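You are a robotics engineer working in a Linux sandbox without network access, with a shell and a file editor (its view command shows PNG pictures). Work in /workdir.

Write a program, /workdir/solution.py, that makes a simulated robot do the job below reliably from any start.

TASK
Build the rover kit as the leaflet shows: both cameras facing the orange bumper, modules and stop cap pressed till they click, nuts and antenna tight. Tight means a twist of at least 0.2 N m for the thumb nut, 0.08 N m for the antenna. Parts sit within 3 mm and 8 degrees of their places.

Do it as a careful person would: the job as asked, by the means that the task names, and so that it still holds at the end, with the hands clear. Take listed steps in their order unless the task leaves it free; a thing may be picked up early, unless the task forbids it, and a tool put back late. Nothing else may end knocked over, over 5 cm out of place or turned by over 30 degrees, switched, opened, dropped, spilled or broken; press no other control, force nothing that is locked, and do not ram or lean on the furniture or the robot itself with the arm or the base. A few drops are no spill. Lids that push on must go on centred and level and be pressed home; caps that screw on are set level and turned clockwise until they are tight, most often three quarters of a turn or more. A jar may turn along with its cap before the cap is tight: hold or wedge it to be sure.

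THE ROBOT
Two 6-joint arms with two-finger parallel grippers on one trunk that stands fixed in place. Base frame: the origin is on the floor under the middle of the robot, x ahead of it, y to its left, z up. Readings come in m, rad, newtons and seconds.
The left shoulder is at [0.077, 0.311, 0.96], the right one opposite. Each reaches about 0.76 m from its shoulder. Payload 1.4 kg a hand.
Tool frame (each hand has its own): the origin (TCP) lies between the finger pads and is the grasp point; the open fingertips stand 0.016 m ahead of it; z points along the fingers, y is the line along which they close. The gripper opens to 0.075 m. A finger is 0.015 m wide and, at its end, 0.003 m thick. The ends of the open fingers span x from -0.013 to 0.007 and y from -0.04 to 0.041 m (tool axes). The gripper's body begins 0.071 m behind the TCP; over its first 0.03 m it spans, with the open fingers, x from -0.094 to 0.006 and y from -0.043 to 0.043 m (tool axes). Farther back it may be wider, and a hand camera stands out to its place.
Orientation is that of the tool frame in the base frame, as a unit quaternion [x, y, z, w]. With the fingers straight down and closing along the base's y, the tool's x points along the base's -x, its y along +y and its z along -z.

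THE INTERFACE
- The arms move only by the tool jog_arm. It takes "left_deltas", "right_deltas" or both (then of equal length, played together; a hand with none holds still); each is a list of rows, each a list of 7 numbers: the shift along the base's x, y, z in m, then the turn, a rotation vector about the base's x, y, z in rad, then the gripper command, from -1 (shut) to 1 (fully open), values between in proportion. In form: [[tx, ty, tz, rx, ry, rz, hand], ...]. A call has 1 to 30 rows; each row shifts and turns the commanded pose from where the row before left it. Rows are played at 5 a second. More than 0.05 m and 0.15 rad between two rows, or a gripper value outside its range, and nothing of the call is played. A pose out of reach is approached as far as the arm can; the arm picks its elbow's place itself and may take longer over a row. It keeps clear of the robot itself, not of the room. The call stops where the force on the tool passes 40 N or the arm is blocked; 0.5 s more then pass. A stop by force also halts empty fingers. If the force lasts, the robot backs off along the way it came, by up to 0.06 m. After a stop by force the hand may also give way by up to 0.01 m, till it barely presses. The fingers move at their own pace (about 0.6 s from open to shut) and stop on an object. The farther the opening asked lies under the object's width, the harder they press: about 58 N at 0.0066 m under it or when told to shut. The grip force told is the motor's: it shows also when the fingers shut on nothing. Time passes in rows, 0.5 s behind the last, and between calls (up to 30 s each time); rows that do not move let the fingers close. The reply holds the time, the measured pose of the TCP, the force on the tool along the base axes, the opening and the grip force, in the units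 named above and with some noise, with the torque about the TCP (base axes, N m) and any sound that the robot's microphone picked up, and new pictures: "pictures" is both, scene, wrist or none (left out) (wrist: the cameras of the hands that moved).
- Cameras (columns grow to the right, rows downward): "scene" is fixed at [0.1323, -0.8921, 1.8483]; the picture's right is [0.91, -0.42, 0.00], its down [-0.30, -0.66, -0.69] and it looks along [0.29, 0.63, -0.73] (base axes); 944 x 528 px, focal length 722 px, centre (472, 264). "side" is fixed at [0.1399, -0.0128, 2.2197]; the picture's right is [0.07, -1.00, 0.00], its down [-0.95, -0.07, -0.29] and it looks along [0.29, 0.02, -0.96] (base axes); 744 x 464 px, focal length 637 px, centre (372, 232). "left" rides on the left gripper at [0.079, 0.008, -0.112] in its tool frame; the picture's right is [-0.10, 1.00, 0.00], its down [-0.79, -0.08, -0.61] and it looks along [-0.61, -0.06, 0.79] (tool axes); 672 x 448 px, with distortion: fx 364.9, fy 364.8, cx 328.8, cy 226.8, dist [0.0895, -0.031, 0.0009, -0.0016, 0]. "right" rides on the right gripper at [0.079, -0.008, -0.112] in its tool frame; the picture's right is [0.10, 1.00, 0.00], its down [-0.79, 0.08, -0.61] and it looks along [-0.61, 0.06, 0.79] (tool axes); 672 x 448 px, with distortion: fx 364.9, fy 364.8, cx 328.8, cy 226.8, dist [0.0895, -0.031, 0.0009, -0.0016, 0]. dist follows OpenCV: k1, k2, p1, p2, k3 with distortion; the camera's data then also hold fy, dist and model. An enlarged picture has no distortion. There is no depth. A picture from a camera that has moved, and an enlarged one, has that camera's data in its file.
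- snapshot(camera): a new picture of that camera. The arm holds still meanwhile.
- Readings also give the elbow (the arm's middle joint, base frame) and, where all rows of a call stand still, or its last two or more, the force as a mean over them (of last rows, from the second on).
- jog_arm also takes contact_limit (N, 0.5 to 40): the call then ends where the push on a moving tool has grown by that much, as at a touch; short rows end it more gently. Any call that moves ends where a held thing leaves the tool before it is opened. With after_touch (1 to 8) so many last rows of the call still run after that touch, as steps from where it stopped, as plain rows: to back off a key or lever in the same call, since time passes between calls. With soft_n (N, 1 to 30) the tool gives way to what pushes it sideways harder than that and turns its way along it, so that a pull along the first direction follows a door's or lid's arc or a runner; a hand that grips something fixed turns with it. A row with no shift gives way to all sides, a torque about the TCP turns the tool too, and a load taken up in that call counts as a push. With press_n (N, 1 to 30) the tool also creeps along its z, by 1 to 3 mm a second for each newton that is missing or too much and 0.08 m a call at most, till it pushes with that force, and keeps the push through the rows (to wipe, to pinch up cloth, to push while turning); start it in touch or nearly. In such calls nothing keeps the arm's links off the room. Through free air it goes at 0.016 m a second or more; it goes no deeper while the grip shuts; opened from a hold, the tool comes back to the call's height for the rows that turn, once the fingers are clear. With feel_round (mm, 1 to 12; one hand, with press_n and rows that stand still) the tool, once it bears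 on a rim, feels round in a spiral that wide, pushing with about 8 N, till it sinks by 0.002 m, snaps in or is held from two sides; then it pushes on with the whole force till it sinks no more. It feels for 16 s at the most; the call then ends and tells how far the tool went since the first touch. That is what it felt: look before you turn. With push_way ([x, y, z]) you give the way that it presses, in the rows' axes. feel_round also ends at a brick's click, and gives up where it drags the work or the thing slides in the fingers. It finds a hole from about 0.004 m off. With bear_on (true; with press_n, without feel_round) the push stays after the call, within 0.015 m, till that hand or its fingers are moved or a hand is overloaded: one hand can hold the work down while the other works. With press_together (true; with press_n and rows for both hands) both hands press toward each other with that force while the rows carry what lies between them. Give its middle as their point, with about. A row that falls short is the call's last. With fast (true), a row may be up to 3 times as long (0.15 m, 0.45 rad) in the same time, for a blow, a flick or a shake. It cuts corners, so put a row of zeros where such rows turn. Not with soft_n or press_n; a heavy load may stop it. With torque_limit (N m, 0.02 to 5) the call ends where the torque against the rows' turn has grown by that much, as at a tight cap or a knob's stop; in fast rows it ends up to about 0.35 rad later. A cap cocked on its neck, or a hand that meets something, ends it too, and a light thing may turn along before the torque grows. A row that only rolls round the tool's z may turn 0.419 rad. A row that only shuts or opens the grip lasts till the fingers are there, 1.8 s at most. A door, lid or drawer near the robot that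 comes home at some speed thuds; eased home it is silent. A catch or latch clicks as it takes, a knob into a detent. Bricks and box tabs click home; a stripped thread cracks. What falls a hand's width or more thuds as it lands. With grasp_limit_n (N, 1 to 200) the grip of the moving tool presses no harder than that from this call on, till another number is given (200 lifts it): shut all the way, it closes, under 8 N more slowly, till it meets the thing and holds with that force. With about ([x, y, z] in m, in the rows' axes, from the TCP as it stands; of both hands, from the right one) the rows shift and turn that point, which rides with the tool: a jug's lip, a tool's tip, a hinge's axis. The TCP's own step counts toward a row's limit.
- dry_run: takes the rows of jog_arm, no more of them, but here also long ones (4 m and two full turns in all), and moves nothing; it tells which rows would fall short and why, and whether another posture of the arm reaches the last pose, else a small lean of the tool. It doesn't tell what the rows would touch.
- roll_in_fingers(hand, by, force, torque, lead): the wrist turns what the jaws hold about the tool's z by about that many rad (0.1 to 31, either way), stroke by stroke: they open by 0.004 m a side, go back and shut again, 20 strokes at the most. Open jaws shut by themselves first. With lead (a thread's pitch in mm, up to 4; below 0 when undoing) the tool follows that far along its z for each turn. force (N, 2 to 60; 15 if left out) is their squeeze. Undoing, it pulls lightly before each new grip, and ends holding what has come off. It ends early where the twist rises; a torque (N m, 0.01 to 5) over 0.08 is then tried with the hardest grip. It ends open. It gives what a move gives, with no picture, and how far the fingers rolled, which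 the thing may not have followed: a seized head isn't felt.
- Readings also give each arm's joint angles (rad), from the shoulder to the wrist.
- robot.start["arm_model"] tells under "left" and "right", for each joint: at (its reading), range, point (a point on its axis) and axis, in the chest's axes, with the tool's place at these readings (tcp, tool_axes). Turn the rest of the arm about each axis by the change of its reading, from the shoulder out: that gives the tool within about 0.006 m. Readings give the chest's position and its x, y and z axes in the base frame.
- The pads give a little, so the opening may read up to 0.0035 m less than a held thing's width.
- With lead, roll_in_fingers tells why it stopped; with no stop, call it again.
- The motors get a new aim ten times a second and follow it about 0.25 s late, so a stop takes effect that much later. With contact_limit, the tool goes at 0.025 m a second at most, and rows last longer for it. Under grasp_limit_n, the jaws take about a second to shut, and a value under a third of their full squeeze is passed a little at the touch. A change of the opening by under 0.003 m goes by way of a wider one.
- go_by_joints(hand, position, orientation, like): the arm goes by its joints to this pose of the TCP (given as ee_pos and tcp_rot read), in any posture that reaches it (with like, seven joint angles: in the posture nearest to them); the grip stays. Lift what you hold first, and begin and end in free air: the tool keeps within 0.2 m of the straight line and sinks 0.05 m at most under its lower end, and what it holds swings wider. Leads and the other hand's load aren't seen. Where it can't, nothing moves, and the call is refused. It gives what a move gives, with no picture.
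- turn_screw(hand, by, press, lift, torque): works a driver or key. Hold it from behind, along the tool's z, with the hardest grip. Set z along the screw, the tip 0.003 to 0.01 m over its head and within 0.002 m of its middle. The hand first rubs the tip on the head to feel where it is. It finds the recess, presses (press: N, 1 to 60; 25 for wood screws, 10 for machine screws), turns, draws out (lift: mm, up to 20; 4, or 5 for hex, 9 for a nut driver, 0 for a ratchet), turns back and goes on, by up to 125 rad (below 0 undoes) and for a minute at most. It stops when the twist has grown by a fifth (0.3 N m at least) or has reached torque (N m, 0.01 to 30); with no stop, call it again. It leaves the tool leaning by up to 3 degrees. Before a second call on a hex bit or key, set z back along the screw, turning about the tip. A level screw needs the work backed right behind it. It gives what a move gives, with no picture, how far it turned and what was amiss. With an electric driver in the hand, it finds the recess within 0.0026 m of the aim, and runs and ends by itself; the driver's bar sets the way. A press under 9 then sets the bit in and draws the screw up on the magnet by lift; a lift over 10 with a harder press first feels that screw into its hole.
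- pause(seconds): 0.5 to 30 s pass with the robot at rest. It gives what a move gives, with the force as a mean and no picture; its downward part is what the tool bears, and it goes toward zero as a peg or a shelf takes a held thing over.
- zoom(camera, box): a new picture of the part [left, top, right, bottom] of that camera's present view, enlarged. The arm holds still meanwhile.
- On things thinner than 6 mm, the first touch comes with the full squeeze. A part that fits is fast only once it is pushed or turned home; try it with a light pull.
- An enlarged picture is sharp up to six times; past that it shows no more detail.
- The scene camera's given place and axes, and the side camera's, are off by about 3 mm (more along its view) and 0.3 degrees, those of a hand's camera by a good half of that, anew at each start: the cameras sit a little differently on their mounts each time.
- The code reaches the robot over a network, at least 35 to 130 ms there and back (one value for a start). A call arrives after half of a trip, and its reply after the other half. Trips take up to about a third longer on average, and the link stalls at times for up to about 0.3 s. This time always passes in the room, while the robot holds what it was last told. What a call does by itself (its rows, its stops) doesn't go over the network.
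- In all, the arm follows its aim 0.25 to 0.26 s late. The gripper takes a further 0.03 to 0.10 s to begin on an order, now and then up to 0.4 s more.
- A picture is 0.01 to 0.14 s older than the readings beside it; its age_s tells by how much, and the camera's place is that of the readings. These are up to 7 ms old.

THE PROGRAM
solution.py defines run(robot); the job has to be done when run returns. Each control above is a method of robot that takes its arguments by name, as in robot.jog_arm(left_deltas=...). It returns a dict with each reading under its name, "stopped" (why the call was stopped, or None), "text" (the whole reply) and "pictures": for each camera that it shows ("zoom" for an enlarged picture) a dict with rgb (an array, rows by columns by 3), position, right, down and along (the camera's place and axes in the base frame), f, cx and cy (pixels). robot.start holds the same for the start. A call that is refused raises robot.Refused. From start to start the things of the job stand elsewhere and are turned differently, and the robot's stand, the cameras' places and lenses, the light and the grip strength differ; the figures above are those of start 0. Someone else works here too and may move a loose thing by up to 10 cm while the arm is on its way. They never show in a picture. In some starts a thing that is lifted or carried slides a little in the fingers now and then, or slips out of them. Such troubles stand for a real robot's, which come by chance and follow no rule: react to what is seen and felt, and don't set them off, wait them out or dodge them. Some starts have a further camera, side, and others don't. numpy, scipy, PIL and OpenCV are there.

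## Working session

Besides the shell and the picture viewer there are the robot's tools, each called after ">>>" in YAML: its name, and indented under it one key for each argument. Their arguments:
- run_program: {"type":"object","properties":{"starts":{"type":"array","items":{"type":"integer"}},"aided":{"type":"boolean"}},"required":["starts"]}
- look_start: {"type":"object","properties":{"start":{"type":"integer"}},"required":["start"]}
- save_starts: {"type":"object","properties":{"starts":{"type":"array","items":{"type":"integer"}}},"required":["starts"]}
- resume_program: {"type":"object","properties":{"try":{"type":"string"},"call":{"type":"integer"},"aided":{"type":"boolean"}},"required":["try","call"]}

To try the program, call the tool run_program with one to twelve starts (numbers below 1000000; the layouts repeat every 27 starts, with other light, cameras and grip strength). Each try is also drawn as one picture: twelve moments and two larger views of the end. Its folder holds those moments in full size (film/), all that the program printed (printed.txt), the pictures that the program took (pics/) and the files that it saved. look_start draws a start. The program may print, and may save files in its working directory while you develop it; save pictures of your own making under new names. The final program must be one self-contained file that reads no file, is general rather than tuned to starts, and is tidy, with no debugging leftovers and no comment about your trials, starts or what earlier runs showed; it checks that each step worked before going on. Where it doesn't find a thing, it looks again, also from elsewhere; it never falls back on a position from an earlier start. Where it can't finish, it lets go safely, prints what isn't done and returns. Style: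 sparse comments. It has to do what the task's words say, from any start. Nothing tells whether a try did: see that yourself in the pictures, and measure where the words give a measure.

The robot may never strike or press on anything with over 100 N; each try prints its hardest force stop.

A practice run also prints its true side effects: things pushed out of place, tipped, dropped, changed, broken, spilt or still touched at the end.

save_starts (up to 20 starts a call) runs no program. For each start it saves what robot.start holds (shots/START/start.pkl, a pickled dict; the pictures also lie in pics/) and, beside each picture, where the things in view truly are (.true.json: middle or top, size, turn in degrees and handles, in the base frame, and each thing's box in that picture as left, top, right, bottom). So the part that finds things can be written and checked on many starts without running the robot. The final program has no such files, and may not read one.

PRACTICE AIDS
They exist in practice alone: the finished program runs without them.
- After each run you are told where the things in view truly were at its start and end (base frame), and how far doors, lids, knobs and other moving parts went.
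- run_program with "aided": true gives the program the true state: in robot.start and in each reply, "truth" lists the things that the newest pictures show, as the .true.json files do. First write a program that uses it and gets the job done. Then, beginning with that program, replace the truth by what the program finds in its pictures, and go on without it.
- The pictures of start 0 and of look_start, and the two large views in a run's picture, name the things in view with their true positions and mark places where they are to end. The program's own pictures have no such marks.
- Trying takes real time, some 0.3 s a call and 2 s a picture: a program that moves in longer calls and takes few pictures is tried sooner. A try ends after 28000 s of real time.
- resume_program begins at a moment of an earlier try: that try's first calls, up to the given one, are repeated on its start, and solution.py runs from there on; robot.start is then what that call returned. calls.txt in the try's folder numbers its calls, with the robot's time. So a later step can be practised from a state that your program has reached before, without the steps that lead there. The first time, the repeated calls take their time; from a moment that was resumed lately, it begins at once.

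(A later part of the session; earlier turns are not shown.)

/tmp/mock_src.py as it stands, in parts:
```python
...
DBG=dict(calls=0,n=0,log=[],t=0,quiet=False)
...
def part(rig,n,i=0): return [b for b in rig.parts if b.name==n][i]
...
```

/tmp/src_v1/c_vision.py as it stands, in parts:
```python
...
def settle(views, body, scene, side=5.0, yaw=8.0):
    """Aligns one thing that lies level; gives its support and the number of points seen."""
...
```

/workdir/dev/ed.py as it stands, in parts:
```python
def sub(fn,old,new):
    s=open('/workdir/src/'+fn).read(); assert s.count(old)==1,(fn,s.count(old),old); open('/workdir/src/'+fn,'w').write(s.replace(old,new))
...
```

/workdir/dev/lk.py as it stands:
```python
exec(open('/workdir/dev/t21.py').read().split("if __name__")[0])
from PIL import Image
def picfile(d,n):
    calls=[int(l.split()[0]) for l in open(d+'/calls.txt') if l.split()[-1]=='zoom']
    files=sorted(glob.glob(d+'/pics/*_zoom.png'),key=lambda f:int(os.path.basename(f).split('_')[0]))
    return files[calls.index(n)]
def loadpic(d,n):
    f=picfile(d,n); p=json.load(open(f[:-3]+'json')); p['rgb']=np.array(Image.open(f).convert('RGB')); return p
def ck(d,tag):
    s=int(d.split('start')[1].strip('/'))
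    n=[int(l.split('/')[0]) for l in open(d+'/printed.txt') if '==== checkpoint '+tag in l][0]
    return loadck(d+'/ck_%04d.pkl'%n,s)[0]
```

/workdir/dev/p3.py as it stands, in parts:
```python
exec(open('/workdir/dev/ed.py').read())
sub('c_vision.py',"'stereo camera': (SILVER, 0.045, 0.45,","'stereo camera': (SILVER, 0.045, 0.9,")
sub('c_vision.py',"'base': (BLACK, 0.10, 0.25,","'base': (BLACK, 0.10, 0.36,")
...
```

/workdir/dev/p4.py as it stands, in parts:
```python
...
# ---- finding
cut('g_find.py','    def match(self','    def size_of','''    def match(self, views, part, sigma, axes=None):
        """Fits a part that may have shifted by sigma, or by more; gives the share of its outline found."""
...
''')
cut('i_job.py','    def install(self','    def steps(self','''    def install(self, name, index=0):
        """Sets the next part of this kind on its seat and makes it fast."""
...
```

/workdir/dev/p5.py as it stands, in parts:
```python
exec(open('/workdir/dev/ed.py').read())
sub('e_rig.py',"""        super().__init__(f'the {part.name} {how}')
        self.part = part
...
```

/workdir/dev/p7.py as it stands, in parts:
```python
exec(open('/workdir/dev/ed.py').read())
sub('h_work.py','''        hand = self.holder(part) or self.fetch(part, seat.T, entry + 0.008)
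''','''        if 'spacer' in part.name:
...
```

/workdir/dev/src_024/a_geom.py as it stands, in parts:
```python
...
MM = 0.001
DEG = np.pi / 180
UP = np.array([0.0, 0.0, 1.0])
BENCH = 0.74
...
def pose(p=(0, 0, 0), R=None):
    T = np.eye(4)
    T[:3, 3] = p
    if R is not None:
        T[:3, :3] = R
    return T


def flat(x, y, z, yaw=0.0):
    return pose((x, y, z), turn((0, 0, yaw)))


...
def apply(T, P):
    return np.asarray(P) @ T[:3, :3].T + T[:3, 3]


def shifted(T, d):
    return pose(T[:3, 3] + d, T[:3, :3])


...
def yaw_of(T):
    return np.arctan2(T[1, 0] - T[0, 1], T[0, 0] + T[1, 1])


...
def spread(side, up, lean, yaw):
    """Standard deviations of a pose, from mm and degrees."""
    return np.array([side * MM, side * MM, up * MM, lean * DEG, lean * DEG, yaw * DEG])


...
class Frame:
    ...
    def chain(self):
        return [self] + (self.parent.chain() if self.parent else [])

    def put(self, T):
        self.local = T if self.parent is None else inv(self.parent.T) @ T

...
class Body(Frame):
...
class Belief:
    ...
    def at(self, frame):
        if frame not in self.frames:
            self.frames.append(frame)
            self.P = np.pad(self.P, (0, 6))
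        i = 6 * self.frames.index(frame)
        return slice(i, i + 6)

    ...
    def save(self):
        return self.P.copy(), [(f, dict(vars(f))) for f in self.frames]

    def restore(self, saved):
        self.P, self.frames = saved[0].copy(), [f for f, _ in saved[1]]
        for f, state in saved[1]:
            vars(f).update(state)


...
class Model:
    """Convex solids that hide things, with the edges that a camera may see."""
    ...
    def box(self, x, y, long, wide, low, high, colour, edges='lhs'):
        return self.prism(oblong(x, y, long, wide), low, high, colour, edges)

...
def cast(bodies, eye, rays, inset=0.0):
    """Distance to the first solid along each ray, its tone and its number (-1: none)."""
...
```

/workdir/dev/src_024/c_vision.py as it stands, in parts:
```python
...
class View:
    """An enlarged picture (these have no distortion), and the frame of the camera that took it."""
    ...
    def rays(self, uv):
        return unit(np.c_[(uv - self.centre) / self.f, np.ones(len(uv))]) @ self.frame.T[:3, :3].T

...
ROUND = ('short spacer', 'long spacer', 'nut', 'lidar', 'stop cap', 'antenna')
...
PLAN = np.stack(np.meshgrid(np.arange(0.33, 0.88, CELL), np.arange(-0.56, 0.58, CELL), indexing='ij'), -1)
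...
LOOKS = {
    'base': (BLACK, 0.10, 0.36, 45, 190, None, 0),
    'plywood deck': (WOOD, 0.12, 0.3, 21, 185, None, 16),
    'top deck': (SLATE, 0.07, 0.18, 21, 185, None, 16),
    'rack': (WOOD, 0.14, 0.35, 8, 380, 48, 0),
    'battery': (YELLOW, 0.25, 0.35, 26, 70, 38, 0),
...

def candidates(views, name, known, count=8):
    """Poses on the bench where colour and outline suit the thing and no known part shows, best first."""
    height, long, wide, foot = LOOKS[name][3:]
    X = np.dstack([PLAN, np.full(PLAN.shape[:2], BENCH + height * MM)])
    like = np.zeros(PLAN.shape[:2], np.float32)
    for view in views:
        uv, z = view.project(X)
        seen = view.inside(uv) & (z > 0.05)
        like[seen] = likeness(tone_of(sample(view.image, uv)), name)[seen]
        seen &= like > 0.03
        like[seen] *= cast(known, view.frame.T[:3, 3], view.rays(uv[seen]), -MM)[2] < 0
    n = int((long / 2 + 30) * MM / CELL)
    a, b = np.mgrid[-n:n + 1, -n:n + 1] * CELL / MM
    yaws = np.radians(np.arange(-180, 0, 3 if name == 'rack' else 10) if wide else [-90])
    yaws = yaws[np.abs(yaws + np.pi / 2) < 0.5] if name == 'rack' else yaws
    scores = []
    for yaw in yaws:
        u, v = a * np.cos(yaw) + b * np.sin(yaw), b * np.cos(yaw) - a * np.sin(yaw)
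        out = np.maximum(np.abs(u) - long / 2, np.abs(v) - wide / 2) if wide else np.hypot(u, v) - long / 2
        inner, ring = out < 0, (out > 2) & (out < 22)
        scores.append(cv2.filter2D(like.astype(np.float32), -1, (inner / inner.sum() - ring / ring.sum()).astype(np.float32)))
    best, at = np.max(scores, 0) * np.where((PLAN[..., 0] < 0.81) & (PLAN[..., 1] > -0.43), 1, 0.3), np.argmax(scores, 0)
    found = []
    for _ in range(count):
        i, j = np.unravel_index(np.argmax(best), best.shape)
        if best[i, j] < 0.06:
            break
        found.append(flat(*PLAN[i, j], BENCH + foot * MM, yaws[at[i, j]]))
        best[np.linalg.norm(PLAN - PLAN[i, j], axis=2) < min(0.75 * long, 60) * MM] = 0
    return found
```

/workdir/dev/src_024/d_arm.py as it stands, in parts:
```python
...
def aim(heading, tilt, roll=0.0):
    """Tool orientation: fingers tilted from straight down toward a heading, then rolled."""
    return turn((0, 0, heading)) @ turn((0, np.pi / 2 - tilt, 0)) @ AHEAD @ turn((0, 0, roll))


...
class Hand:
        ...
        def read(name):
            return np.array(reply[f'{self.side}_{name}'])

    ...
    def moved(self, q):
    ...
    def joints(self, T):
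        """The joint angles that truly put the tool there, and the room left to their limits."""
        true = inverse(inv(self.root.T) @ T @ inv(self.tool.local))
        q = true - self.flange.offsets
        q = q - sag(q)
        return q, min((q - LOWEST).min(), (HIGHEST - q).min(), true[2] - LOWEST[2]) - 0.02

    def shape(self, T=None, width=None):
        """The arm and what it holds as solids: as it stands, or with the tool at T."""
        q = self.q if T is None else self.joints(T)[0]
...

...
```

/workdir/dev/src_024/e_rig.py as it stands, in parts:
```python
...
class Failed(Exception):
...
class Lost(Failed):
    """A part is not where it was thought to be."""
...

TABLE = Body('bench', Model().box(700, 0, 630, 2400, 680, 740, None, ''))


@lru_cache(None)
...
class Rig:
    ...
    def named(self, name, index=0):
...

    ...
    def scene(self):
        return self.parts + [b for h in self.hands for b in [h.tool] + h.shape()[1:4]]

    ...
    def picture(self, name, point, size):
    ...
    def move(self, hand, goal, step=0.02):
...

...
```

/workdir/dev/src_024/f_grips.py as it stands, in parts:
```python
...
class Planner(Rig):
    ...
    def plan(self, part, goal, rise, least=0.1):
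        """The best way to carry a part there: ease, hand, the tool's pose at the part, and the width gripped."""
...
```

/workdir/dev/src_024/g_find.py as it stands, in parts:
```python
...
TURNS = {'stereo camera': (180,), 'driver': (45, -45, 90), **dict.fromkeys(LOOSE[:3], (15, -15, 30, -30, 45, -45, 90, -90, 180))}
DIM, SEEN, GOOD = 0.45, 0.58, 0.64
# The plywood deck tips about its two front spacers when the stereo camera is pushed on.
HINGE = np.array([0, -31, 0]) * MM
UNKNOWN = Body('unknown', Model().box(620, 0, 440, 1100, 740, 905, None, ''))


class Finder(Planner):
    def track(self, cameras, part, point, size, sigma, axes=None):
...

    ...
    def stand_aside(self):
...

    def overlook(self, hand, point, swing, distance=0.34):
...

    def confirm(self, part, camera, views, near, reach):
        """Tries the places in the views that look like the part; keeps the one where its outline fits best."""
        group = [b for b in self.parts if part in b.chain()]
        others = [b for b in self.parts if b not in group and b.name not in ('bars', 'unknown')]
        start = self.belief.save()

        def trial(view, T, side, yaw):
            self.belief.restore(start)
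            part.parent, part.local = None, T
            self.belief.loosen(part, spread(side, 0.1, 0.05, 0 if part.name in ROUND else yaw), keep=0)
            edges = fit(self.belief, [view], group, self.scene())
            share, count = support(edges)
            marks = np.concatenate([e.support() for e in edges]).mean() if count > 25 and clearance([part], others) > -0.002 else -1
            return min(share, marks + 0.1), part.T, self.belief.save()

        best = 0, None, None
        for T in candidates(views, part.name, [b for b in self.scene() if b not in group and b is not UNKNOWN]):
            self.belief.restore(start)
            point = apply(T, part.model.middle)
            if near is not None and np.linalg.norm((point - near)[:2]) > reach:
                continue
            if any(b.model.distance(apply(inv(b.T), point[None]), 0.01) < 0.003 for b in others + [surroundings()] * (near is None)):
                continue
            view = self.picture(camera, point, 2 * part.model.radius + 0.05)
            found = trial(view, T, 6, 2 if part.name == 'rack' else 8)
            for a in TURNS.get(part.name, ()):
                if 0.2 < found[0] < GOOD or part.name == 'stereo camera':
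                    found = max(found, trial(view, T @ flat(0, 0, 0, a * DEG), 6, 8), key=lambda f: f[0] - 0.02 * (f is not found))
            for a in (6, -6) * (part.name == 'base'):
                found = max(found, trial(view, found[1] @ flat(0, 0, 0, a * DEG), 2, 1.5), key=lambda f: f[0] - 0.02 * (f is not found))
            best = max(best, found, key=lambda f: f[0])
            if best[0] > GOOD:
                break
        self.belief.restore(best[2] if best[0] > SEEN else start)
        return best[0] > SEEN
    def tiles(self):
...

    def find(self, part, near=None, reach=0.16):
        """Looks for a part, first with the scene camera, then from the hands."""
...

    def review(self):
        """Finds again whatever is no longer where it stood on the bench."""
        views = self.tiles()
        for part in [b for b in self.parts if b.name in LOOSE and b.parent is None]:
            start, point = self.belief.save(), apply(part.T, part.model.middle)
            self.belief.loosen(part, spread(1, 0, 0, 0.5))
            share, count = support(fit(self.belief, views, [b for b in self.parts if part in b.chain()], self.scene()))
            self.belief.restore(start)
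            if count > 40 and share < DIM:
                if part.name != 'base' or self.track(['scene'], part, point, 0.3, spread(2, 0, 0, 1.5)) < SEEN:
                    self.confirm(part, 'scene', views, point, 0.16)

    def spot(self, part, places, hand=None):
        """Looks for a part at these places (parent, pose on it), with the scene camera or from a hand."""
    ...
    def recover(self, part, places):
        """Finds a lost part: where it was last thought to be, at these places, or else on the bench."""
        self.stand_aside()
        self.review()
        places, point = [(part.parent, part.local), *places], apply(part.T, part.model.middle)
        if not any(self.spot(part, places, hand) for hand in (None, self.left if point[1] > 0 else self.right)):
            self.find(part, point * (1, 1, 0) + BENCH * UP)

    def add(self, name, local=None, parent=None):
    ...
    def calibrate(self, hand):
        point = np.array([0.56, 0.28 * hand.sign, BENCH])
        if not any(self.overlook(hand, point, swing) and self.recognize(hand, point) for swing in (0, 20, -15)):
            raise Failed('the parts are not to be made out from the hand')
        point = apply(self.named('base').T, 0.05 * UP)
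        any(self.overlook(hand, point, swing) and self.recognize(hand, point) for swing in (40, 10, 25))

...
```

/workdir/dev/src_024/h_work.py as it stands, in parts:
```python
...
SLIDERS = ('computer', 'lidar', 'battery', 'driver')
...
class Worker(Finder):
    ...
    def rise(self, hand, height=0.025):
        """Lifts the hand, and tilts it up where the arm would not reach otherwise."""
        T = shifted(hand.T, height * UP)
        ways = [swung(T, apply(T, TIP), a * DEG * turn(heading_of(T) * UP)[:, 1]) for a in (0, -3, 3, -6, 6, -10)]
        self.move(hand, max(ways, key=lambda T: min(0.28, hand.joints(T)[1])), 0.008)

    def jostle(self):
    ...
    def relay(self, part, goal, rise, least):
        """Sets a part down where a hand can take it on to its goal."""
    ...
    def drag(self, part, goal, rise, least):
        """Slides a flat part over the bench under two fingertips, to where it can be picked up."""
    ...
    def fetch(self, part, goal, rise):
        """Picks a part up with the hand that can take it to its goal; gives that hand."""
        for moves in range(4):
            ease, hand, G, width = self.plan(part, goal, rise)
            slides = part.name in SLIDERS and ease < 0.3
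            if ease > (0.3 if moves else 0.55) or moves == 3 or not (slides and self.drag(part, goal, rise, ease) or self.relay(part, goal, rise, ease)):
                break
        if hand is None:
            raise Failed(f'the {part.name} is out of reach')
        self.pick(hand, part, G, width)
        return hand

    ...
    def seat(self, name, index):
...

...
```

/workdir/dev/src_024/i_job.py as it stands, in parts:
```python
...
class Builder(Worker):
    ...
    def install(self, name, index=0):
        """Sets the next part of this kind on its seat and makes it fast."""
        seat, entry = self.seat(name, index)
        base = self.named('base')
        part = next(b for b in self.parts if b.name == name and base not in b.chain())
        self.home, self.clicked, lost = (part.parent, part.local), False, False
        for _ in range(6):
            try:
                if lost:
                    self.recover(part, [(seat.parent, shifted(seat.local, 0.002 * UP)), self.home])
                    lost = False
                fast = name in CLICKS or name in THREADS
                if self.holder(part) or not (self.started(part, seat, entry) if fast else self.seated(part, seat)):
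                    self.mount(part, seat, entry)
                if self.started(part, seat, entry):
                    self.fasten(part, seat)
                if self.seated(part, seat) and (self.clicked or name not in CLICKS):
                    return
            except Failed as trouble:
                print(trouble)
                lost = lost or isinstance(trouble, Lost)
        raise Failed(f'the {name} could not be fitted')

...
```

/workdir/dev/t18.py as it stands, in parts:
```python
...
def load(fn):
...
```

View /tmp/m.png

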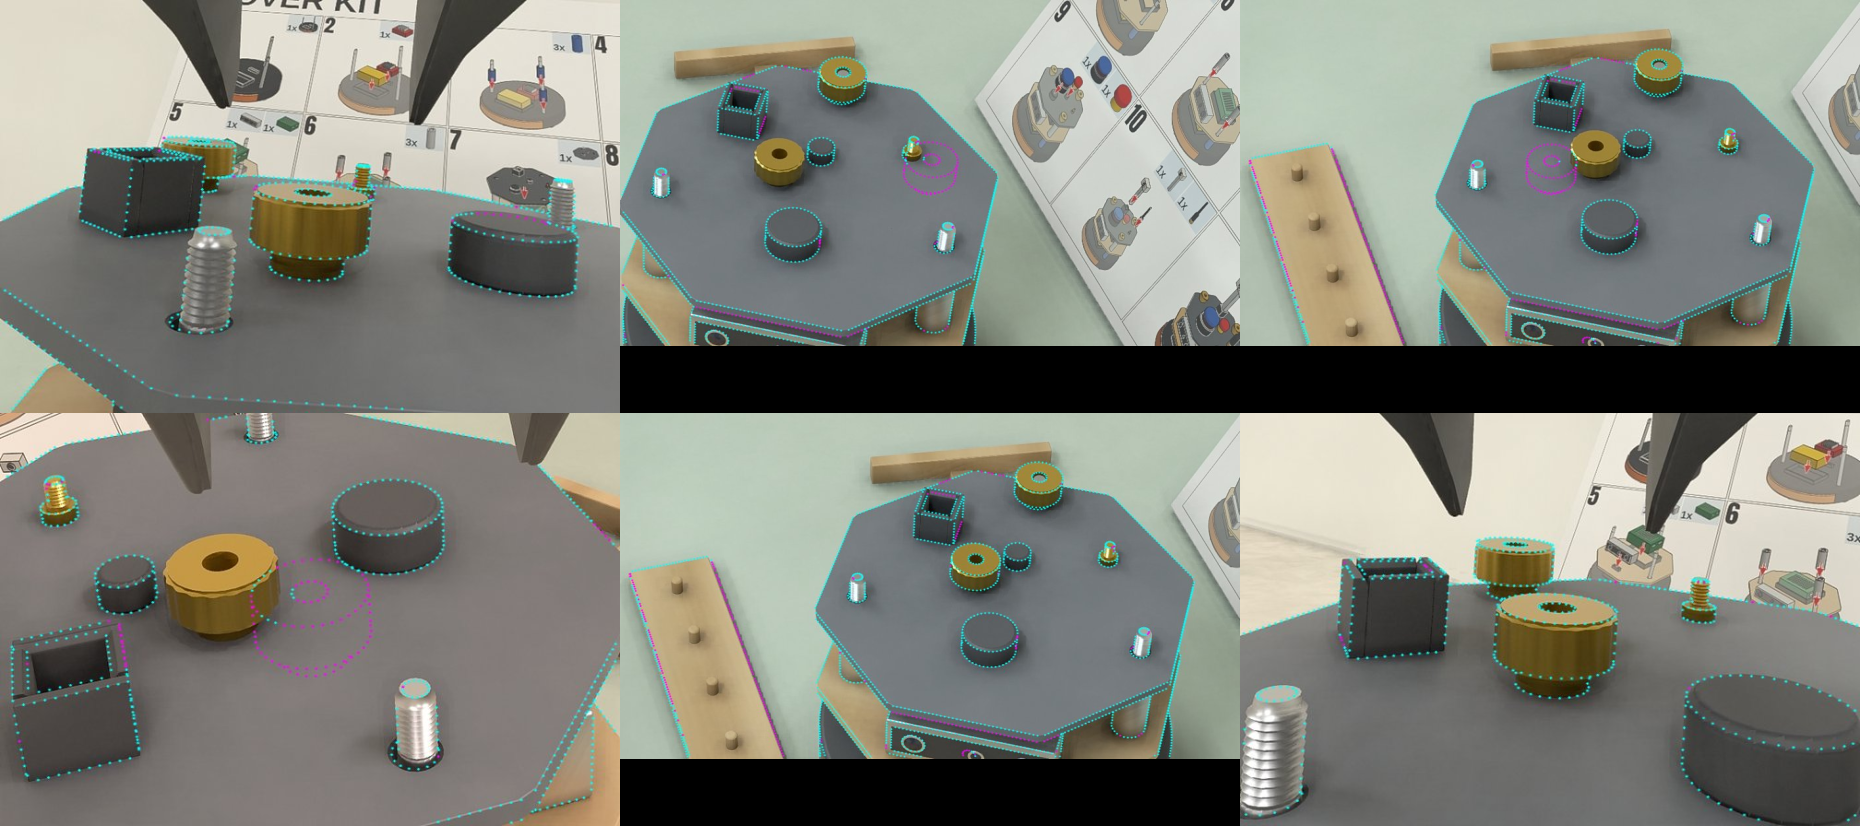

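```bash
cd /workdir; for s in 27 41; do echo "### $s"; grep "PART computer" runs/024_start$s/printed.txt; awk '/checkpoint 10 computer/,/checkpoint 11/' runs/024_start$s/printed.txt | cut -c1-190 | head -34; done; grep -c DRAG runs/024_start*/printed.txt; python3 - <<'E'
import json
W=json.load(open('/workdir/dev/worlds.json'))
import numpy as np
for k,v in W.items():
    o=[]
    for n,T in v:
        T=np.array(T)
        if n in('computer','driver','battery','lidar','stereo camera'): o.append('%s %4.0f %4.0f %4.0f'%(n[:3],T[0,3]*1000,T[1,3]*1000,np.degrees(np.arctan2(T[1,0],T[0,0]))))
    print(k,' | '.join(o))
E
```

```text
### 27
38/53 PART computer 606.0 434.1 740.0 -77.7
319/581 ==== checkpoint 10 computer
319/581 PLAN computer 0.10 1.4s
319/581 > DRAG
322/596   track v[322] x1 all 0.86 compu 0.86/140 | moved 0.3 0.7 0.0 0.0 -0.0 0.3
323/598     l move n 3 err -0.9 0.2 -0.8 0.1 -0.0 -0.0 w 40.4 e -28
324/599     l move n 3 err -1.4 -0.6 -1.5 -0.3 0.7 0.1 push [ 0  0 -4] F [-3.7, -1.4, 4.1] M [0.05, -0.03, 0.0] w 40.6 e -29
325/601     l move n 5 err 0.8 -9.1 -1.1 -1.2 0.2 -1.2 push [ 0.2 -2.5 -4. ] F [-5.3, 0.8, 4.1] M [0.08, 0.0, -0.07] w 40.5 e -30
326/602     l move n 2 err 0.5 1.3 1.2 0.4 -0.2 0.0 push [0 0 0] F [0.2, -0.2, 1.5] M [0.06, 0.02, 0.0] w 40.6 e -30
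327/604     l move n 6 err -0.1 0.5 -0.9 0.2 0.2 0.1 w 40.6 e -34
329/605   track v[329] x1 all 0.85 compu 0.85/140 | moved -2.2 -0.0 0.0 0.0 0.0 -5.7
329/605 PLAN computer 0.10 1.2s
329/605 > DRAG
332/612   track v[332] x1 all 0.83 compu 0.83/152 | moved -0.5 -0.1 0.0 -0.0 -0.0 0.0
333/613     l move n 3 err -0.9 1.1 -0.4 -0.1 0.2 0.1 w 40.6 e -27
334/615     l move n 3 err -1.7 -0.1 -1.4 -0.1 0.3 -0.0 push [ 0  0 -4] F [2.9, 1.3, 4.2] M [0.02, -0.01, -0.05] w 40.5 e -26
335/616     l move n 5 err -4.6 8.3 -1.3 0.8 1.0 0.9 push [-0.   2.5 -4. ] F [-3.7, -1.0, 2.1] M [-0.08, -0.06, -0.1] w 40.6 e -29
336/617     l move n 2 err 1.6 -2.2 1.3 -0.2 0.0 -0.1 push [0 0 0] F [-3.1, 0.0, 0.7] M [-0.01, -0.01, -0.03] w 40.6 e -30
337/619     l move n 6 err 0.1 -0.0 -1.3 0.1 -0.1 -0.0 w 40.6 e -33
339/620   track v[339] x1 all 0.86 compu 0.86/140 | moved 5.0 -2.0 0.0 0.0 -0.0 -13.9
339/620 PLAN computer 0.19 left tilt 58 head -62 1.2s
339/620 > DRAG
342/627   track v[342] x1 all 0.79 compu 0.79/148 | moved -0.3 -0.6 0.0 -0.0 -0.0 -0.6
343/629     l move n 3 err -0.2 0.6 0.6 -0.2 -0.0 -0.1 w 40.6 e -29
344/630     l move n 3 err -2.4 -0.3 -1.1 -0.0 0.5 0.0 push [ 0  0 -4] F [5.5, 0.9, 4.5] M [0.06, 0.05, -0.04] w 40.6 e -28
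345/632     l move n 6 err -2.1 -7.9 -2.0 -0.9 0.7 -1.2 push [-1.1 -2.2 -4. ] F [-8.0, 1.3, 4.5] M [0.04, -0.06, -0.1] w 40.6 e -29
346/633     l move n 2 err 1.0 1.1 2.0 0.3 -0.2 0.0 push [0 0 0] F [-2.5, 0.0, 0.8] M [0.02, -0.05, 0.03] w 40.6 e -29
347/635     l move n 6 err -0.4 -0.1 -1.7 0.0 0.0 -0.0 w 40.6 e -32
349/636   track v[349] x1 all 0.85 compu 0.85/120 | moved -3.7 -0.4 0.0 0.0 -0.0 -11.7
349/636 PLAN computer 1.00 left tilt 44 head -57 0.1s
352/643   track v[352] x1 all 0.71 base 0.53/118 compu 0.84/102 | moved 0.4 0.3 0.0 -0.0 -0.0 -0.1
353/646     l move n 2 err -0.3 0.5 1.2 0.2 0.1 0.0 w 63.4 e -42
354/647     l move n 3 err -0.3 -0.2 1.2 -0.1 -0.0 -0.1 w 63.4 e -41
355/648     l grip w 48.9 58.2
356/650    >> jog_arm [] stopped in row 4 (left hand): the held thing left the tool; the commanded pose is now the measured one
### 41
32/44 PART computer 619.7 431.2 740.0 -88.2
341/578 ==== checkpoint 10 computer
341/578 PLAN computer 0.10 0.8s
341/578 > DRAG
344/591   track v[344] x1 all 0.86 compu 0.86/140 | moved 0.1 0.6 0.0 0.0 -0.0 0.2
345/592     l move n 3 err -0.2 0.7 0.1 0.1 -0.0 0.0 w 40.5 e -37
346/594     l move n 3 err -1.5 0.4 -1.1 -0.0 0.5 0.0 push [ 0  0 -4] F [2.4, 2.1, 6.6] M [0.01, 0.0, 0.03] w 40.5 e -37
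347/596     l move n 9 err -1.5 -8.0 -1.3 -0.7 0.9 -1.1 push [-0.6 -2.4 -4. ] F [-8.6, 0.7, 3.9] M [0.02, -0.1, -0.09] w 40.5 e -39
348/597     l move n 2 err 1.3 0.7 1.6 0.2 -0.3 0.2 push [0 0 0] F [-2.8, -0.2, -0.1] M [0.02, -0.04, 0.02] w 40.5 e -39
349/599     l move n 6 err 0.3 -0.2 0.4 -0.0 0.1 0.0 w 40.5 e -45
351/600   track v[351] x1 all 0.74 compu 0.74/123 | moved -5.2 -2.7 0.0 0.0 0.0 -15.2
351/600 PLAN computer 0.10 1.0s
351/600 > DRAG
354/607   track v[354] x1 all 0.85 compu 0.85/144 | moved 0.0 0.5 0.0 -0.0 0.0 -0.1
355/608     l move n 3 err 0.6 -0.6 -0.0 -0.1 0.2 -0.0 w 40.5 e -26
356/609     l move n 3 err -1.9 0.1 -1.4 -0.0 0.6 -0.2 push [ 0  0 -4] F [2.1, 0.6, 4.7] M [0.07, 0.05, 0.05] w 40.5 e -26
357/611     l move n 5 err 1.8 8.4 -0.9 1.0 -0.6 0.7 push [ 1.1  2.3 -4. ] F [-2.6, -0.4, 2.1] M [-0.05, -0.08, -0.07] w 40.9 e -30
358/612     l move n 2 err 0.4 -0.2 1.2 -0.1 -0.0 -0.0 push [0 0 0] F [0.0, -0.8, -0.6] M [-0.01, 0.03, -0.01] w 40.9 e -31
359/614     l move n 6 err 0.8 0.5 0.1 0.1 -0.1 0.2 w 40.9 e -35
361/615   track v[361] x1 all 0.85 compu 0.85/137 | moved 1.5 -3.9 0.0 -0.0 0.0 -8.1
361/615 PLAN computer 0.34 left tilt 55 head -59 1.0s
364/624   track v[364] x1 all 0.68 base 0.56/220 compu 0.81/87 | moved -0.3 0.9 0.0 -0.0 -0.0 0.2
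365/626     l move n 2 err 1.6 0.7 1.5 0.1 -0.1 -0.1 w 63.4 e -56
366/627     l move n 1 err 1.7 0.9 1.7 0.1 -0.1 -0.1 w 63.4 e -56
367/628     l move n 1 err 1.5 1.1 1.6 0.1 -0.1 -0.1 w 63.4 e -56
368/629     l move n 3 err -1.0 0.4 -2.3 -0.3 0.4 -0.1 w 63.4 e -55
369/630     l move n 1 err -1.0 0.6 -1.7 -0.1 0.1 0.1 w 63.4 e -53
370/632     l grip w 49.2 50.9
371/633     l move n 4 err -0.9 -0.0 0.0 -0.0 0.3 0.1 w 49.2 e -54
376/643   track v[375, 376] x1 all 0.77 base 0.79/196 compu 0.71/172 | moved -0.6 -0.1 1.0 0.9 0.2 1.4 | off -2.1 1.3 32.7 1.2 0.3 1.0
377/645     l move n 3 err -0.3 -1.3 -1.0 0.1 0.0 0.2 w 49.2 e -18
380/646   track v[379, 380] x1 all 0.76 base 0.79/185 compu 0.72/200 | moved 1.1 -1.0 0.7 0.0 -0.2 -0.7 | off 0.8 -2.3 17.8 0.2 -0.2 -0.5
381/648     l move n 1 err -0.3 -2.0 1.6 -0.1 -0.3 -0.2 w 49.2 e -18
382/649     l move n 1 err -0.1 0.6 -0.2 0.0 0.1 0.0 w 49.2 e -18
383/653     l move n 14 err 0.4 -0.2 0.1 0.2 -0.2 0.2 push [ 0.   0.  -1.4] F [-4.2, 1.3, 0.6] M [-0.02, -0.1, -0.02] w 49.2 e -18
runs/024_start27/printed.txt:3
runs/024_start28/printed.txt:1
runs/024_start29/printed.txt:6
runs/024_start3/printed.txt:1
runs/024_start31/printed.txt:1
runs/024_start32/printed.txt:6
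runs/024_start33/printed.txt:1
runs/024_start35/printed.txt:1
runs/024_start36/printed.txt:1
runs/024_start37/printed.txt:1
runs/024_start39/printed.txt:1
runs/024_start41/printed.txt:2
0 bat  482  305  -94 | com  611  434  -78 | dri  517  421  -72 | ste  451 -230 -113 | lid  683 -350  -90
1 bat  500  320  -89 | com  654  417  -97 | dri  559  427  -57 | ste  442 -217  -96 | lid  653 -348  -90
2 bat  529  343  -96 | com  677  437  -85 | dri  450  290  -52 | ste  470 -253  -85 | lid  683 -340  -90
3 bat  457  317 -103 | com  630  423  -74 | dri  489  416  -75 | ste  442 -197  -85 | lid  743 -350  -90
4 bat  473  290 -102 | com  706  431 -103 | dri  464  419  -86 | ste  442 -261  -79 | lid  743 -343  -90
5 bat  525  328  -82 | com  736  420 -112 | dri  521  434  -79 | ste  443 -212 -101 | lid  658 -353  -90
6 bat  530  332 -104 | com  690  423 -117 | dri  554  431  -86 | ste  447 -234  -90 | lid  653 -348  -90
7 bat  500  301  -74 | com  662  432 -111 | dri  555  434  -63 | ste  473 -207 -105 | lid  740 -318  -90
8 bat  499  324  -88 | com  626  429  -98 | dri  533  416 -119 | ste  472 -177  -76 | lid  688 -333  -90
9 bat  455  355  -62 | com  690  438  -85 | dri  531  308  -97 | ste  474 -239  -82 | lid  663 -375  -90
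10 bat  485  292 -119 | com  661  433  -86 | dri  439  377  -93 | ste  465 -253  -62 | lid  783 -345  -90
11 bat  446  277  -94 | com  638  431  -93 | dri  531  437 -116 | ste  535 -152  -87 | lid  673 -345  -90
12 bat  512  309 -121 | com  617  436 -100 | dri  484  415 -108 | ste  438 -250  -96 | lid  783 -373  -90
13 bat  494  285  -78 | com  698  433 -104 | dri  494  441  -95 | ste  471 -226  -95 | lid  668 -345  -90
14 bat  518  333  -77 | com  621  432  -88 | dri  467  436 -123 | ste  452 -250  -64 | lid  698 -368  -90
15 bat  468  329  -74 | com  649  429  -87 | dri  483  421  -67 | ste  474 -200  -82 | lid  768 -338  -90
16 bat  460  290  -87 | com  629  430  -82 | dri  462  415  -67 | ste  433 -254  -91 | lid  733 -373  -90
```

```bash
cd /workdir; cat dev/ed.py; grep -H "heard" runs/024*/printed.txt | grep -v "heard: snap'" | cut -c1-200; for s in 27 33 36 37; do grep -B4 -A6 "blocked" runs/024_start$s/printed.txt | cut -c1-200; done | head -70
```

```text
def sub(fn,old,new):
    s=open('/workdir/src/'+fn).read(); assert s.count(old)==1,(fn,s.count(old),old); open('/workdir/src/'+fn,'w').write(s.replace(old,new))
def cut(fn,a,b,new):
    s=open('/workdir/src/'+fn).read(); i=s.index(a); j=s.index(b,i+1) if b else len(s); open('/workdir/src/'+fn,'w').write(s[:i]+new+s[j:])
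runs/024_start31/printed.txt:73/116    >> jog_arm ['heard: pop'] 
937/2220     r move n 4 err -1.6 -1.4 0.1 -0.1 0.4 -0.1 push [ 0.  0. -2.] F [-2.8, -0.4, 2.1] M [-0.03, 0.05, 0.03] w 8.0 e -41
938/2222     r move n 3 err -0.8 -0.5 -0.6 0.1 0.3 0.1 push [ 0  0 -4] F [-0.5, -0.4, 4.3] M [-0.07, 0.03, -0.02] w 8.0 e -42
939/2223     r move n 3 err 0.0 -0.1 -1.5 0.2 0.1 0.1 push [ 0  0 -6] F [-0.6, -0.8, 5.8] M [0.05, -0.04, 0.01] w 8.0 e -41
940/2224     r move n 3 err -1.9 -1.3 -2.6 0.0 0.4 0.1 push [ 0  0 -8] F [-3.0, -2.9, 6.9] M [0.05, -0.11, -0.03] w 8.0 e -40
941/2226    >> jog_arm ['heard: snap'] stopped in row 3 (right hand): the arm was blocked (hand on something outside); the commanded pose is now the measured one
941/2226     r move n 3 err 4.1 2.3 6.4 1.2 -1.5 0.1 push [  0   0 -10] F [0.1, 0.4, 0.3] M [0.05, -0.08, 0.0] w 8.0 e -41
942/2227     r move n 2 err -2.6 -1.8 -3.3 -0.6 0.9 -0.0 push [0 0 0] F [0.0, -0.9, -0.1] M [0.04, -0.08, 0.0] w 8.0 e -41
943/2228     r move n 4 err -6.5 -4.2 -11.0 -1.4 2.2 -0.0 w 8.0 e -47
945/2230   track v[945] x1 all 0.80 stop  0.82/57 | moved -0.3 -0.1 -0.9 0.1 -0.1 0.0 | off -0.5 -0.2 -0.8 0.1 -0.0 0.1
945/2230 ELBOW -47 r move/rise
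945/2230 ==== checkpoint 19 lidar
904/2092     r move n 4 err 1.3 1.2 0.5 0.3 -0.5 -0.0 push [ 0.  0. -2.] F [2.3, -0.3, 2.4] M [0.01, 0.01, 0.02] w 8.2 e -32
905/2093     r move n 3 err -0.1 0.7 0.1 0.1 -0.1 0.1 push [ 0  0 -4] F [1.0, 0.9, 2.5] M [0.01, -0.05, -0.02] w 8.2 e -32
906/2094     r move n 3 err -0.5 -0.0 -1.2 -0.2 0.0 0.1 push [ 0  0 -6] F [-0.3, 0.2, 5.3] M [0.04, -0.09, 0.01] w 8.2 e -32
907/2095     r move n 3 err -1.9 -0.3 -1.9 -0.1 0.4 0.1 push [ 0  0 -8] F [1.8, 0.4, 7.3] M [0.03, -0.07, 0.05] w 8.2 e -32
908/2097    >> jog_arm ['heard: snap'] stopped in row 3 (right hand): the arm was blocked (hand on something outside); the commanded pose is now the measured one
908/2097     r move n 3 err 4.0 3.6 6.3 1.2 -1.5 -0.0 push [  0   0 -10] F [0.3, 1.0, -0.3] M [0.06, -0.07, 0.03] w 8.2 e -32
909/2098     r move n 2 err -2.1 -1.4 -2.8 -0.5 0.8 -0.0 push [0 0 0] F [0.8, 0.7, 0.2] M [0.05, -0.09, -0.01] w 8.2 e -32
910/2099     r move n 4 err -6.0 -3.6 -9.9 -1.3 2.1 0.0 w 8.2 e -36
912/2100   track v[912] x1 all 0.77 stop  0.82/55 | moved 0.0 0.3 0.0 0.0 -0.0 0.0 | off 0.0 -0.2 0.1 -0.1 0.2 -0.1
912/2100 ELBOW -42 r move/align
912/2100 ==== checkpoint 19 lidar
920/2041     r move n 4 err 1.4 1.9 -0.8 0.3 -0.6 0.4 push [ 0.  0. -2.] F [-4.6, -2.8, 0.8] M [0.12, -0.06, -0.01] w 8.2 e -34
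921/2042     r move n 3 err 0.4 0.4 -1.5 0.1 -0.2 0.0 push [ 0  0 -4] F [1.8, 1.1, 3.5] M [0.02, -0.05, 0.02] w 8.2 e -35
922/2043     r move n 3 err -3.1 -1.4 -2.6 -0.6 1.0 0.1 push [ 0  0 -6] F [-0.1, 0.4, 4.7] M [0.05, -0.05, -0.04] w 8.2 e -35
923/2044     r move n 3 err -2.1 -0.7 -4.7 -0.3 0.6 0.1 push [ 0  0 -8] F [-2.8, -1.2, 7.6] M [0.04, -0.06, 0.02] w 8.2 e -34
924/2046    >> jog_arm ['heard: snap'] stopped in row 3 (right hand): the arm was blocked (hand on something outside); the commanded pose is now the measured one
924/2046     r move n 3 err 3.2 1.4 6.8 0.9 -1.3 -0.0 push [  0   0 -10] F [-0.3, -0.3, -0.5] M [0.05, -0.07, -0.02] w 8.2 e -34
925/2047     r move n 2 err -2.1 -1.7 -3.4 -0.6 0.8 -0.1 push [0 0 0] F [-1.5, -0.8, -0.4] M [0.03, -0.1, 0.0] w 8.2 e -34
926/2048     r move n 4 err -6.0 -4.5 -10.5 -1.3 2.2 -0.0 w 8.2 e -39
928/2049   track v[928] x1 all 0.77 stop  0.81/56 | moved -0.3 -0.4 0.1 0.0 -0.0 0.0 | off -0.5 -0.4 0.2 -0.1 0.0 0.1
928/2049 ELBOW -47 r move/rise
928/2049 ==== checkpoint 19 lidar
976/2248     r move n 4 err 0.4 0.7 -0.3 0.1 -0.3 0.2 push [ 0.  0. -2.] F [-4.1, -2.8, 0.3] M [0.11, -0.05, 0.01] w 8.1 e -34
977/2250     r move n 3 err -1.7 -1.1 -0.9 -0.1 0.4 -0.1 push [ 0  0 -4] F [-1.9, -0.8, 3.0] M [0.06, -0.06, 0.0] w 8.1 e -34
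978/2251     r move n 3 err -1.6 -0.3 -2.2 -0.3 0.5 0.3 push [ 0  0 -6] F [-1.3, -1.2, 5.3] M [0.05, -0.05, 0.0] w 8.1 e -35
979/2252     r move n 3 err -1.3 -0.3 -2.8 -0.2 0.5 0.1 push [ 0  0 -8] F [-1.8, -0.5, 8.6] M [0.05, -0.06, 0.0] w 8.1 e -35
980/2254    >> jog_arm ['heard: snap'] stopped in row 3 (right hand): the arm was blocked (hand on something outside); the commanded pose is now the measured one
980/2254     r move n 3 err 3.7 2.9 6.2 1.2 -1.3 -0.2 push [  0   0 -10] F [0.9, -0.1, -0.3] M [0.04, -0.08, 0.01] w 8.1 e -35
981/2255     r move n 2 err -1.7 -1.1 -2.5 -0.4 0.6 -0.0 push [0 0 0] F [-0.1, -0.1, -0.4] M [0.07, -0.07, -0.01] w 8.1 e -35
982/2256     r move n 4 err -5.7 -3.9 -11.0 -1.3 2.0 -0.0 w 8.1 e -39
984/2257   track v[984] x1 all 0.79 stop  0.81/56 | moved -0.1 0.1 0.1 0.0 -0.1 0.0 | off -0.6 -0.1 0.2 -0.1 0.0 -0.1
984/2257 ELBOW -44 r relax/enter
984/2257 ==== checkpoint 19 lidar
```

```bash
cd /workdir; cat > /tmp/e.py <<'E'
exec(open('/workdir/dev/ed.py').read())
sub('c_vision.py','''def candidates(views, name, known, count=8):
    """Poses on the bench where colour and outline suit the thing and no known part shows, best first."""
    height, long, wide, foot = LOOKS[name][3:]
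    X = np.dstack([PLAN, np.full(PLAN.shape[:2], BENCH + height * MM)])
''','''def candidates(views, name, known, level, count=8):
    """Poses on a level surface where colour and outline suit the thing and no known part shows, best first."""
    height, long, wide, foot = LOOKS[name][3:]
    X = np.dstack([PLAN, np.full(PLAN.shape[:2], level + height * MM)])
''')
sub('c_vision.py','''        like[seen] *= cast(known, view.frame.T[:3, 3], view.rays(uv[seen]), -MM)[2] < 0
''','''        eye, rays = view.frame.T[:3, 3], view.rays(uv[seen])
        like[seen] *= eye[2] + cast(known, eye, rays, -MM)[0] * np.minimum(rays[:, 2], -1e-6) < level + 2 * MM
''')
sub('c_vision.py',"found.append(flat(*PLAN[i, j], BENCH + foot * MM, yaws[at[i, j]]))","found.append(flat(*PLAN[i, j], level + foot * MM, yaws[at[i, j]]))")
sub('g_find.py','''DIM, SEEN, GOOD''','''TWO_WAYS = ('driver', 'battery', 'computer')
DIM, SEEN, GOOD''')
sub('g_find.py','''    def confirm(self, part, camera, views, near, reach):
        """Tries the places in the views that look like the part; keeps the one where its outline fits best."""
        group = [b for b in self.parts if part in b.chain()]
        others = [b for b in self.parts if b not in group and b.name not in ('bars', 'unknown')]
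        start = self.belief.save()

        def trial(view, T, side, yaw):
            self.belief.restore(start)
            part.parent, part.local = None, T
''','''    def confirm(self, part, camera, views, near, reach, deck=None):
        """Tries the places on the bench or on a deck that look like the part; keeps the one where its outline fits best."""
        group = [b for b in self.parts if part in b.chain()]
        others = [b for b in self.parts if b not in group and b.name not in ('bars', 'unknown')]
        start, level = self.belief.save(), deck.T[2, 3] + 5 * MM if deck else BENCH

        def trial(view, T, side, yaw):
            self.belief.restore(start)
            part.parent = deck
            part.put(T @ flat(0, 0, 0, np.pi * (part.name in TWO_WAYS and yaw_of(T) > 0)))
''')
sub('g_find.py',"if b not in group and b is not UNKNOWN]):","if b not in group and b is not UNKNOWN], level):")
sub('g_find.py',"if 0.2 < found[0] < GOOD or part.name == 'stereo camera':","if 0.2 < found[0] < GOOD or part.name == 'stereo camera' or part.name == 'driver' and 0.2 < found[0] < 0.76:")
sub('g_find.py','''    def review(self):
        """Finds again whatever is no longer where it stood on the bench."""
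        views = self.tiles()
''','''    def review(self, camera='scene', views=None):
        """Finds again whatever is no longer where it stood on the bench."""
        views = views or self.tiles()
''')
sub('g_find.py','''                if part.name != 'base' or self.track(['scene'], part, point, 0.3, spread(2, 0, 0, 1.5)) < SEEN:
                    self.confirm(part, 'scene', views, point, 0.16)
''','''                if part.name != 'base' or self.track([camera], part, point, 0.3, spread(2, 0, 0, 1.5)) < SEEN:
                    self.confirm(part, camera, views, point, 0.16)
''')
sub('g_find.py','''        """Finds a lost part: where it was last thought to be, at these places, or else on the bench."""
        self.stand_aside()
        self.review()
        places, point = [(part.parent, part.local), *places], apply(part.T, part.model.middle)
        if not any(self.spot(part, places, hand) for hand in (None, self.left if point[1] > 0 else self.right)):
            self.find(part, point * (1, 1, 0) + BENCH * UP)
''','''        """Finds a lost part: where it was last thought to be, at these places, on the top deck or on the bench."""
        self.stand_aside()
        self.review()
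        places, point = [(part.parent, part.local), *places], apply(part.T, part.model.middle)
        deck = self.named('top deck')
        for hand in (None, self.left if point[1] > 0 else self.right):
            if self.spot(part, places, hand):
                return
            if deck.parent and part.name in ROUND and (hand is None or self.overlook(hand, deck.T[:3, 3], 15, 0.26)):
                camera = hand.side if hand else 'scene'
                if self.confirm(part, camera, [self.picture(camera, deck.T[:3, 3], 0.3)], deck.T[:3, 3], 0.1, deck):
                    return
        self.find(part, point * (1, 1, 0) + BENCH * UP)
''')
sub('g_find.py','''        point = apply(self.named('base').T, 0.05 * UP)
        any(''','''        self.review(hand.side, [self.picture(hand.side, point, 1.0)])
        point = apply(self.named('base').T, 0.05 * UP)
        any(''')
sub('h_work.py','''        self.move(hand, max(ways, key=lambda T: min(0.28, hand.joints(T)[1])), 0.008)
''','''        goal = max(ways, key=lambda T: min(0.28, hand.joints(T)[1]))
        self.move(hand, goal, 0.008)
        self.settle(hand, goal, 4 * MM, 2)
''')
sub('h_work.py','''        for moves in range(4):
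            ease, hand, G, width = self.plan(part, goal, rise)
            slides = part.name in SLIDERS and ease < 0.3
            if ease > (0.3 if moves else 0.55) or moves == 3 or not (slides and self.drag(part, goal, rise, ease) or self.relay(part, goal, rise, ease)):
                break
        if hand is None:
            raise Failed(f'the {part.name} is out of reach')
''','''        for moves in range(7):
            ease, hand, G, width = self.plan(part, goal, rise)
            slide, carry = part.name in SLIDERS and ease < (0.45 if moves else 0.3), ease < (0.3 if moves else 0.55)
            if moves == 6 or not (slide and self.drag(part, goal, rise, ease) or carry and self.relay(part, goal, rise, ease)):
                break
        if hand is None:
            raise Lost(part, 'is out of reach')
''')
sub('i_job.py','''        for _ in range(6):
            try:
                if lost:
                    self.recover(part, [(seat.parent, shifted(seat.local, 0.002 * UP)), self.home])
                    lost = False
''','''        for attempt in range(7):
            try:
                if lost:
                    self.recover(part, [(seat.parent, shifted(seat.local, 0.002 * UP)), self.home])
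                    lost = False
                elif attempt:
                    self.review()
''')
E
python3 /tmp/e.py; ls dev/t2[0-4].py; sed -n 1,60p dev/t21.py
```

```text
dev/t20.py
dev/t21.py
dev/t22.py
dev/t23.py
dev/t24.py
exec(open('/workdir/dev/dv.py').read())
exec(open('/workdir/dev/tail.py').read())
import os
np.set_printoptions(precision=1,suppress=True,linewidth=200)
def loadck(fn,s):
    class R: start=pickle.load(open(f'/workdir/shots/{s}/start.pkl','rb'))
    return restore(Builder,R(),base64.b85encode(open(fn,'rb').read()).decode())[0],R.start
if __name__=='__main__':
  for d in sys.argv[1:]:
    s=int(d.split('start')[1].strip('/')); f=sorted(glob.glob(d+'/ck_*.pkl'))
    if not f: continue
    rig,st=loadck(f[-1],s)
    for h in rig.hands:
        h.note(st); q=h.q; E=gap(h.origin@forward(q)[0],h.root.T@forward(q+sag(q)+h.flange.offsets)[0]); J=gap(forward(q)[0],forward(q+h.flange.offsets)[0])
        print(d[5:],h.side[0],'off',h.flange.offsets/DEG,'root',gap(h.origin,h.root.T)*np.r_[[1000]*3,[1/DEG]*3],'joints@start',J[:3]*1000,'total',E[:3]*1000)
```

```bash
cd /workdir; cat dev/dv.py; cat > /tmp/e.py <<'E'
exec(open('/workdir/dev/ed.py').read())
sub('e_rig.py',"        return self.parts + [b for h in self.hands for b in [h.tool] + h.shape()[1:4]]","        return [b for b in self.parts if b is not UNKNOWN] + [b for h in self.hands for b in [h.tool] + h.shape()[1:4]]")
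sub('g_find.py',"UNKNOWN = Body('unknown', Model().box(620, 0, 440, 1100, 740, 905, None, ''))\n","")
sub('e_rig.py',"TABLE = Body('bench', Model().box(700, 0, 630, 2400, 680, 740, None, ''))\n","TABLE = Body('bench', Model().box(700, 0, 630, 2400, 680, 740, None, ''))\nUNKNOWN = Body('unknown', Model().box(620, 0, 440, 1100, 740, 905, None, ''))\n")
sub('g_find.py',"if b not in group and b is not UNKNOWN], level):","if b not in group], level):")
E
python3 /tmp/e.py; cat > dev/t45.py <<'E'
exec(open('/workdir/dev/lk.py').read())
DBG['reply']={}
def V(rig,d,n,cam):
    p=loadpic(d,n); c=rig.cameras[cam]; v=View(p,c.frame,c.gain if c.gain is not None else 1.0); v.number=n; return v
os.chdir('/tmp/mock')
d='/workdir/runs/024_start32'; rig=ck(d,'1'); 
p=rig.named('driver'); p.local=flat(2,0,0)
tiles=[V(rig,d,n,'scene') for n in (4,5,6)]
seq=iter([13,14,14,14]); rig.picture=lambda *a:V(rig,d,next(seq),'scene')
rig.confirm(p,'scene',tiles,None,0)
d='/workdir/runs/024_start29'; rig=ck(d,'1'); 
p=rig.named('driver'); p.local=flat(2,0,0)
tiles=[V(rig,d,n,'scene') for n in (4,5,6)]
seq=iter([13,14,14,14]); rig.picture=lambda *a:V(rig,d,next(seq),'scene')
rig.confirm(p,'scene',tiles,None,0)
d='/workdir/runs/024_start41'; rig=ck(d,'17'); 
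deck=rig.named('top deck'); nuts=[b for b in rig.parts if b.name=='nut']; print([(b.parent and b.parent.name,b.local[:3,3]*1000) for b in nuts])
p=[b for b in nuts if b.parent and b.local[0,3]>0.05][0]; p.parent=None; p.local=flat(0.67,0,0.95)
for h in rig.hands: h.moved(h.joints(pose(h.origin[:3, 3] + (0.13, 0.2 * h.sign, 0.02), aim(h.sign, 5 * DEG)))[0])
rig.picture=lambda *a:V(rig,d,737,'scene')
rig.confirm(p,'scene',[rig.picture()],deck.T[:3,3],0.1,deck); print(p.parent.name,p.local[:3,3]*1000)
E
OMP_NUM_THREADS=1 python3 dev/t45.py
```

```text
import glob, pickle, json, sys, time
_src=''.join(open(f).read() for f in sorted(glob.glob('/workdir/src/[a-y]_*.py')))
exec(compile(_src,'src','exec'))
np.set_printoptions(precision=4,suppress=True,linewidth=170)
def draw(view,edges=None,bodies=None,scene=None,k=1,gamma=1.0):
    im=cv2.resize((255*(view.rgb/255.)**gamma).astype(np.uint8),None,fx=k,fy=k,interpolation=cv2.INTER_CUBIC)
    if bodies is not None: edges=[Edges(view,b,scene or bodies) for b in bodies]
    for e in edges:
        if e.view is not view or not len(e): continue
        s=e.support() if hasattr(e,'found') else np.ones(len(e))
        for uv,w in zip(e.place(),s):
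            cv2.circle(im,tuple(int(x) for x in ((uv+0.5)*k-0.5)*16),14,(0,255,255) if w>0.4 else (255,0,255),-1,cv2.LINE_AA,4)
    return im
def sheet(ims,cols,fn='/tmp/m.png'):
    h=max(i.shape[0] for i in ims);w=max(i.shape[1] for i in ims)
    ims=[np.pad(i,((0,h-i.shape[0]),(0,w-i.shape[1]),(0,0))) for i in ims]
    while len(ims)%cols: ims.append(ims[0]*0)
    cv2.imwrite(fn,np.vstack([np.hstack(ims[i:i+cols]) for i in range(0,len(ims),cols)])[...,::-1])
NAMES={'rover base':'base','rover battery':'battery','rover computer':'computer','camera mast':'mast','motor driver':'driver','thumb nut':'nut'}
def truth(s):
    seen={}
    for c in ['scene','side','left','right']:
        for t in json.load(open(f'/workdir/shots/{s}/pics/000_{c}.true.json'))['things']: seen[(t['name'],tuple(t['centre']))]=t
    return [(NAMES.get(t['name'],t['name']),flat(t['centre'][0],t['centre'][1],t['foot_top_z'][0],t['yaw']*DEG)) for t in seen.values()]
def tcp(r,h): return pose(r[h+'_ee_pos'],Rotation.from_quat(r[h+'_tcp_rot']).as_matrix())
32/0   confirm driver scene False at 2000 0 0 yaw 0 | v13:0.00/0
32/0   confirm driver scene False at 2000 0 0 yaw 0 | v13:0.00/0 v14:0.13/94
[('base', array([ -0. ,  77.8, 145.3])), ('base', array([ 74. , -21.5, 145.1])), (None, array([ 506.6, -348.5,  739.9]))]
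1023/0   confirm nut scene True at 614 63 886 yaw -90 | v737:0.79/61
top deck [-18.8   6.1   5. ]
```

```bash
cd /workdir; cat > dev/t45.py <<'E'
exec(open('/workdir/dev/lk.py').read())
DBG['reply']={}
def V(rig,d,n,cam):
    p=loadpic(d,n); c=rig.cameras[cam]; v=View(p,c.frame,c.gain if c.gain is not None else 1.0); v.number=n; return v
def aside(rig):
    for h in rig.hands: h.moved(h.joints(pose(h.origin[:3, 3] + (0.13, 0.2 * h.sign, 0.02), aim(h.sign, 5 * DEG)))[0])
os.chdir('/tmp/mock')
for s in (32,29):
    d='/workdir/runs/024_start%d'%s; rig=ck(d,'1'); aside(rig)
    p=rig.named('driver'); p.local=flat(2,0,0)
    tiles=[V(rig,d,n,'scene') for n in (4,5,6)]
    rig.picture=lambda *a:V(rig,d,14,'scene')
    rig.confirm(p,'scene',tiles,None,0)
E
OMP_NUM_THREADS=1 python3 dev/t45.py
```

```text
32/0   confirm driver scene True at 522 437 740 yaw -79 | v14:0.65/44 v14:0.12/51 v14:0.18/47 v14:0.86/40
32/0   confirm driver scene True at 448 294 740 yaw -52 | v14:0.24/106 v14:0.47/80 v14:0.87/94
```

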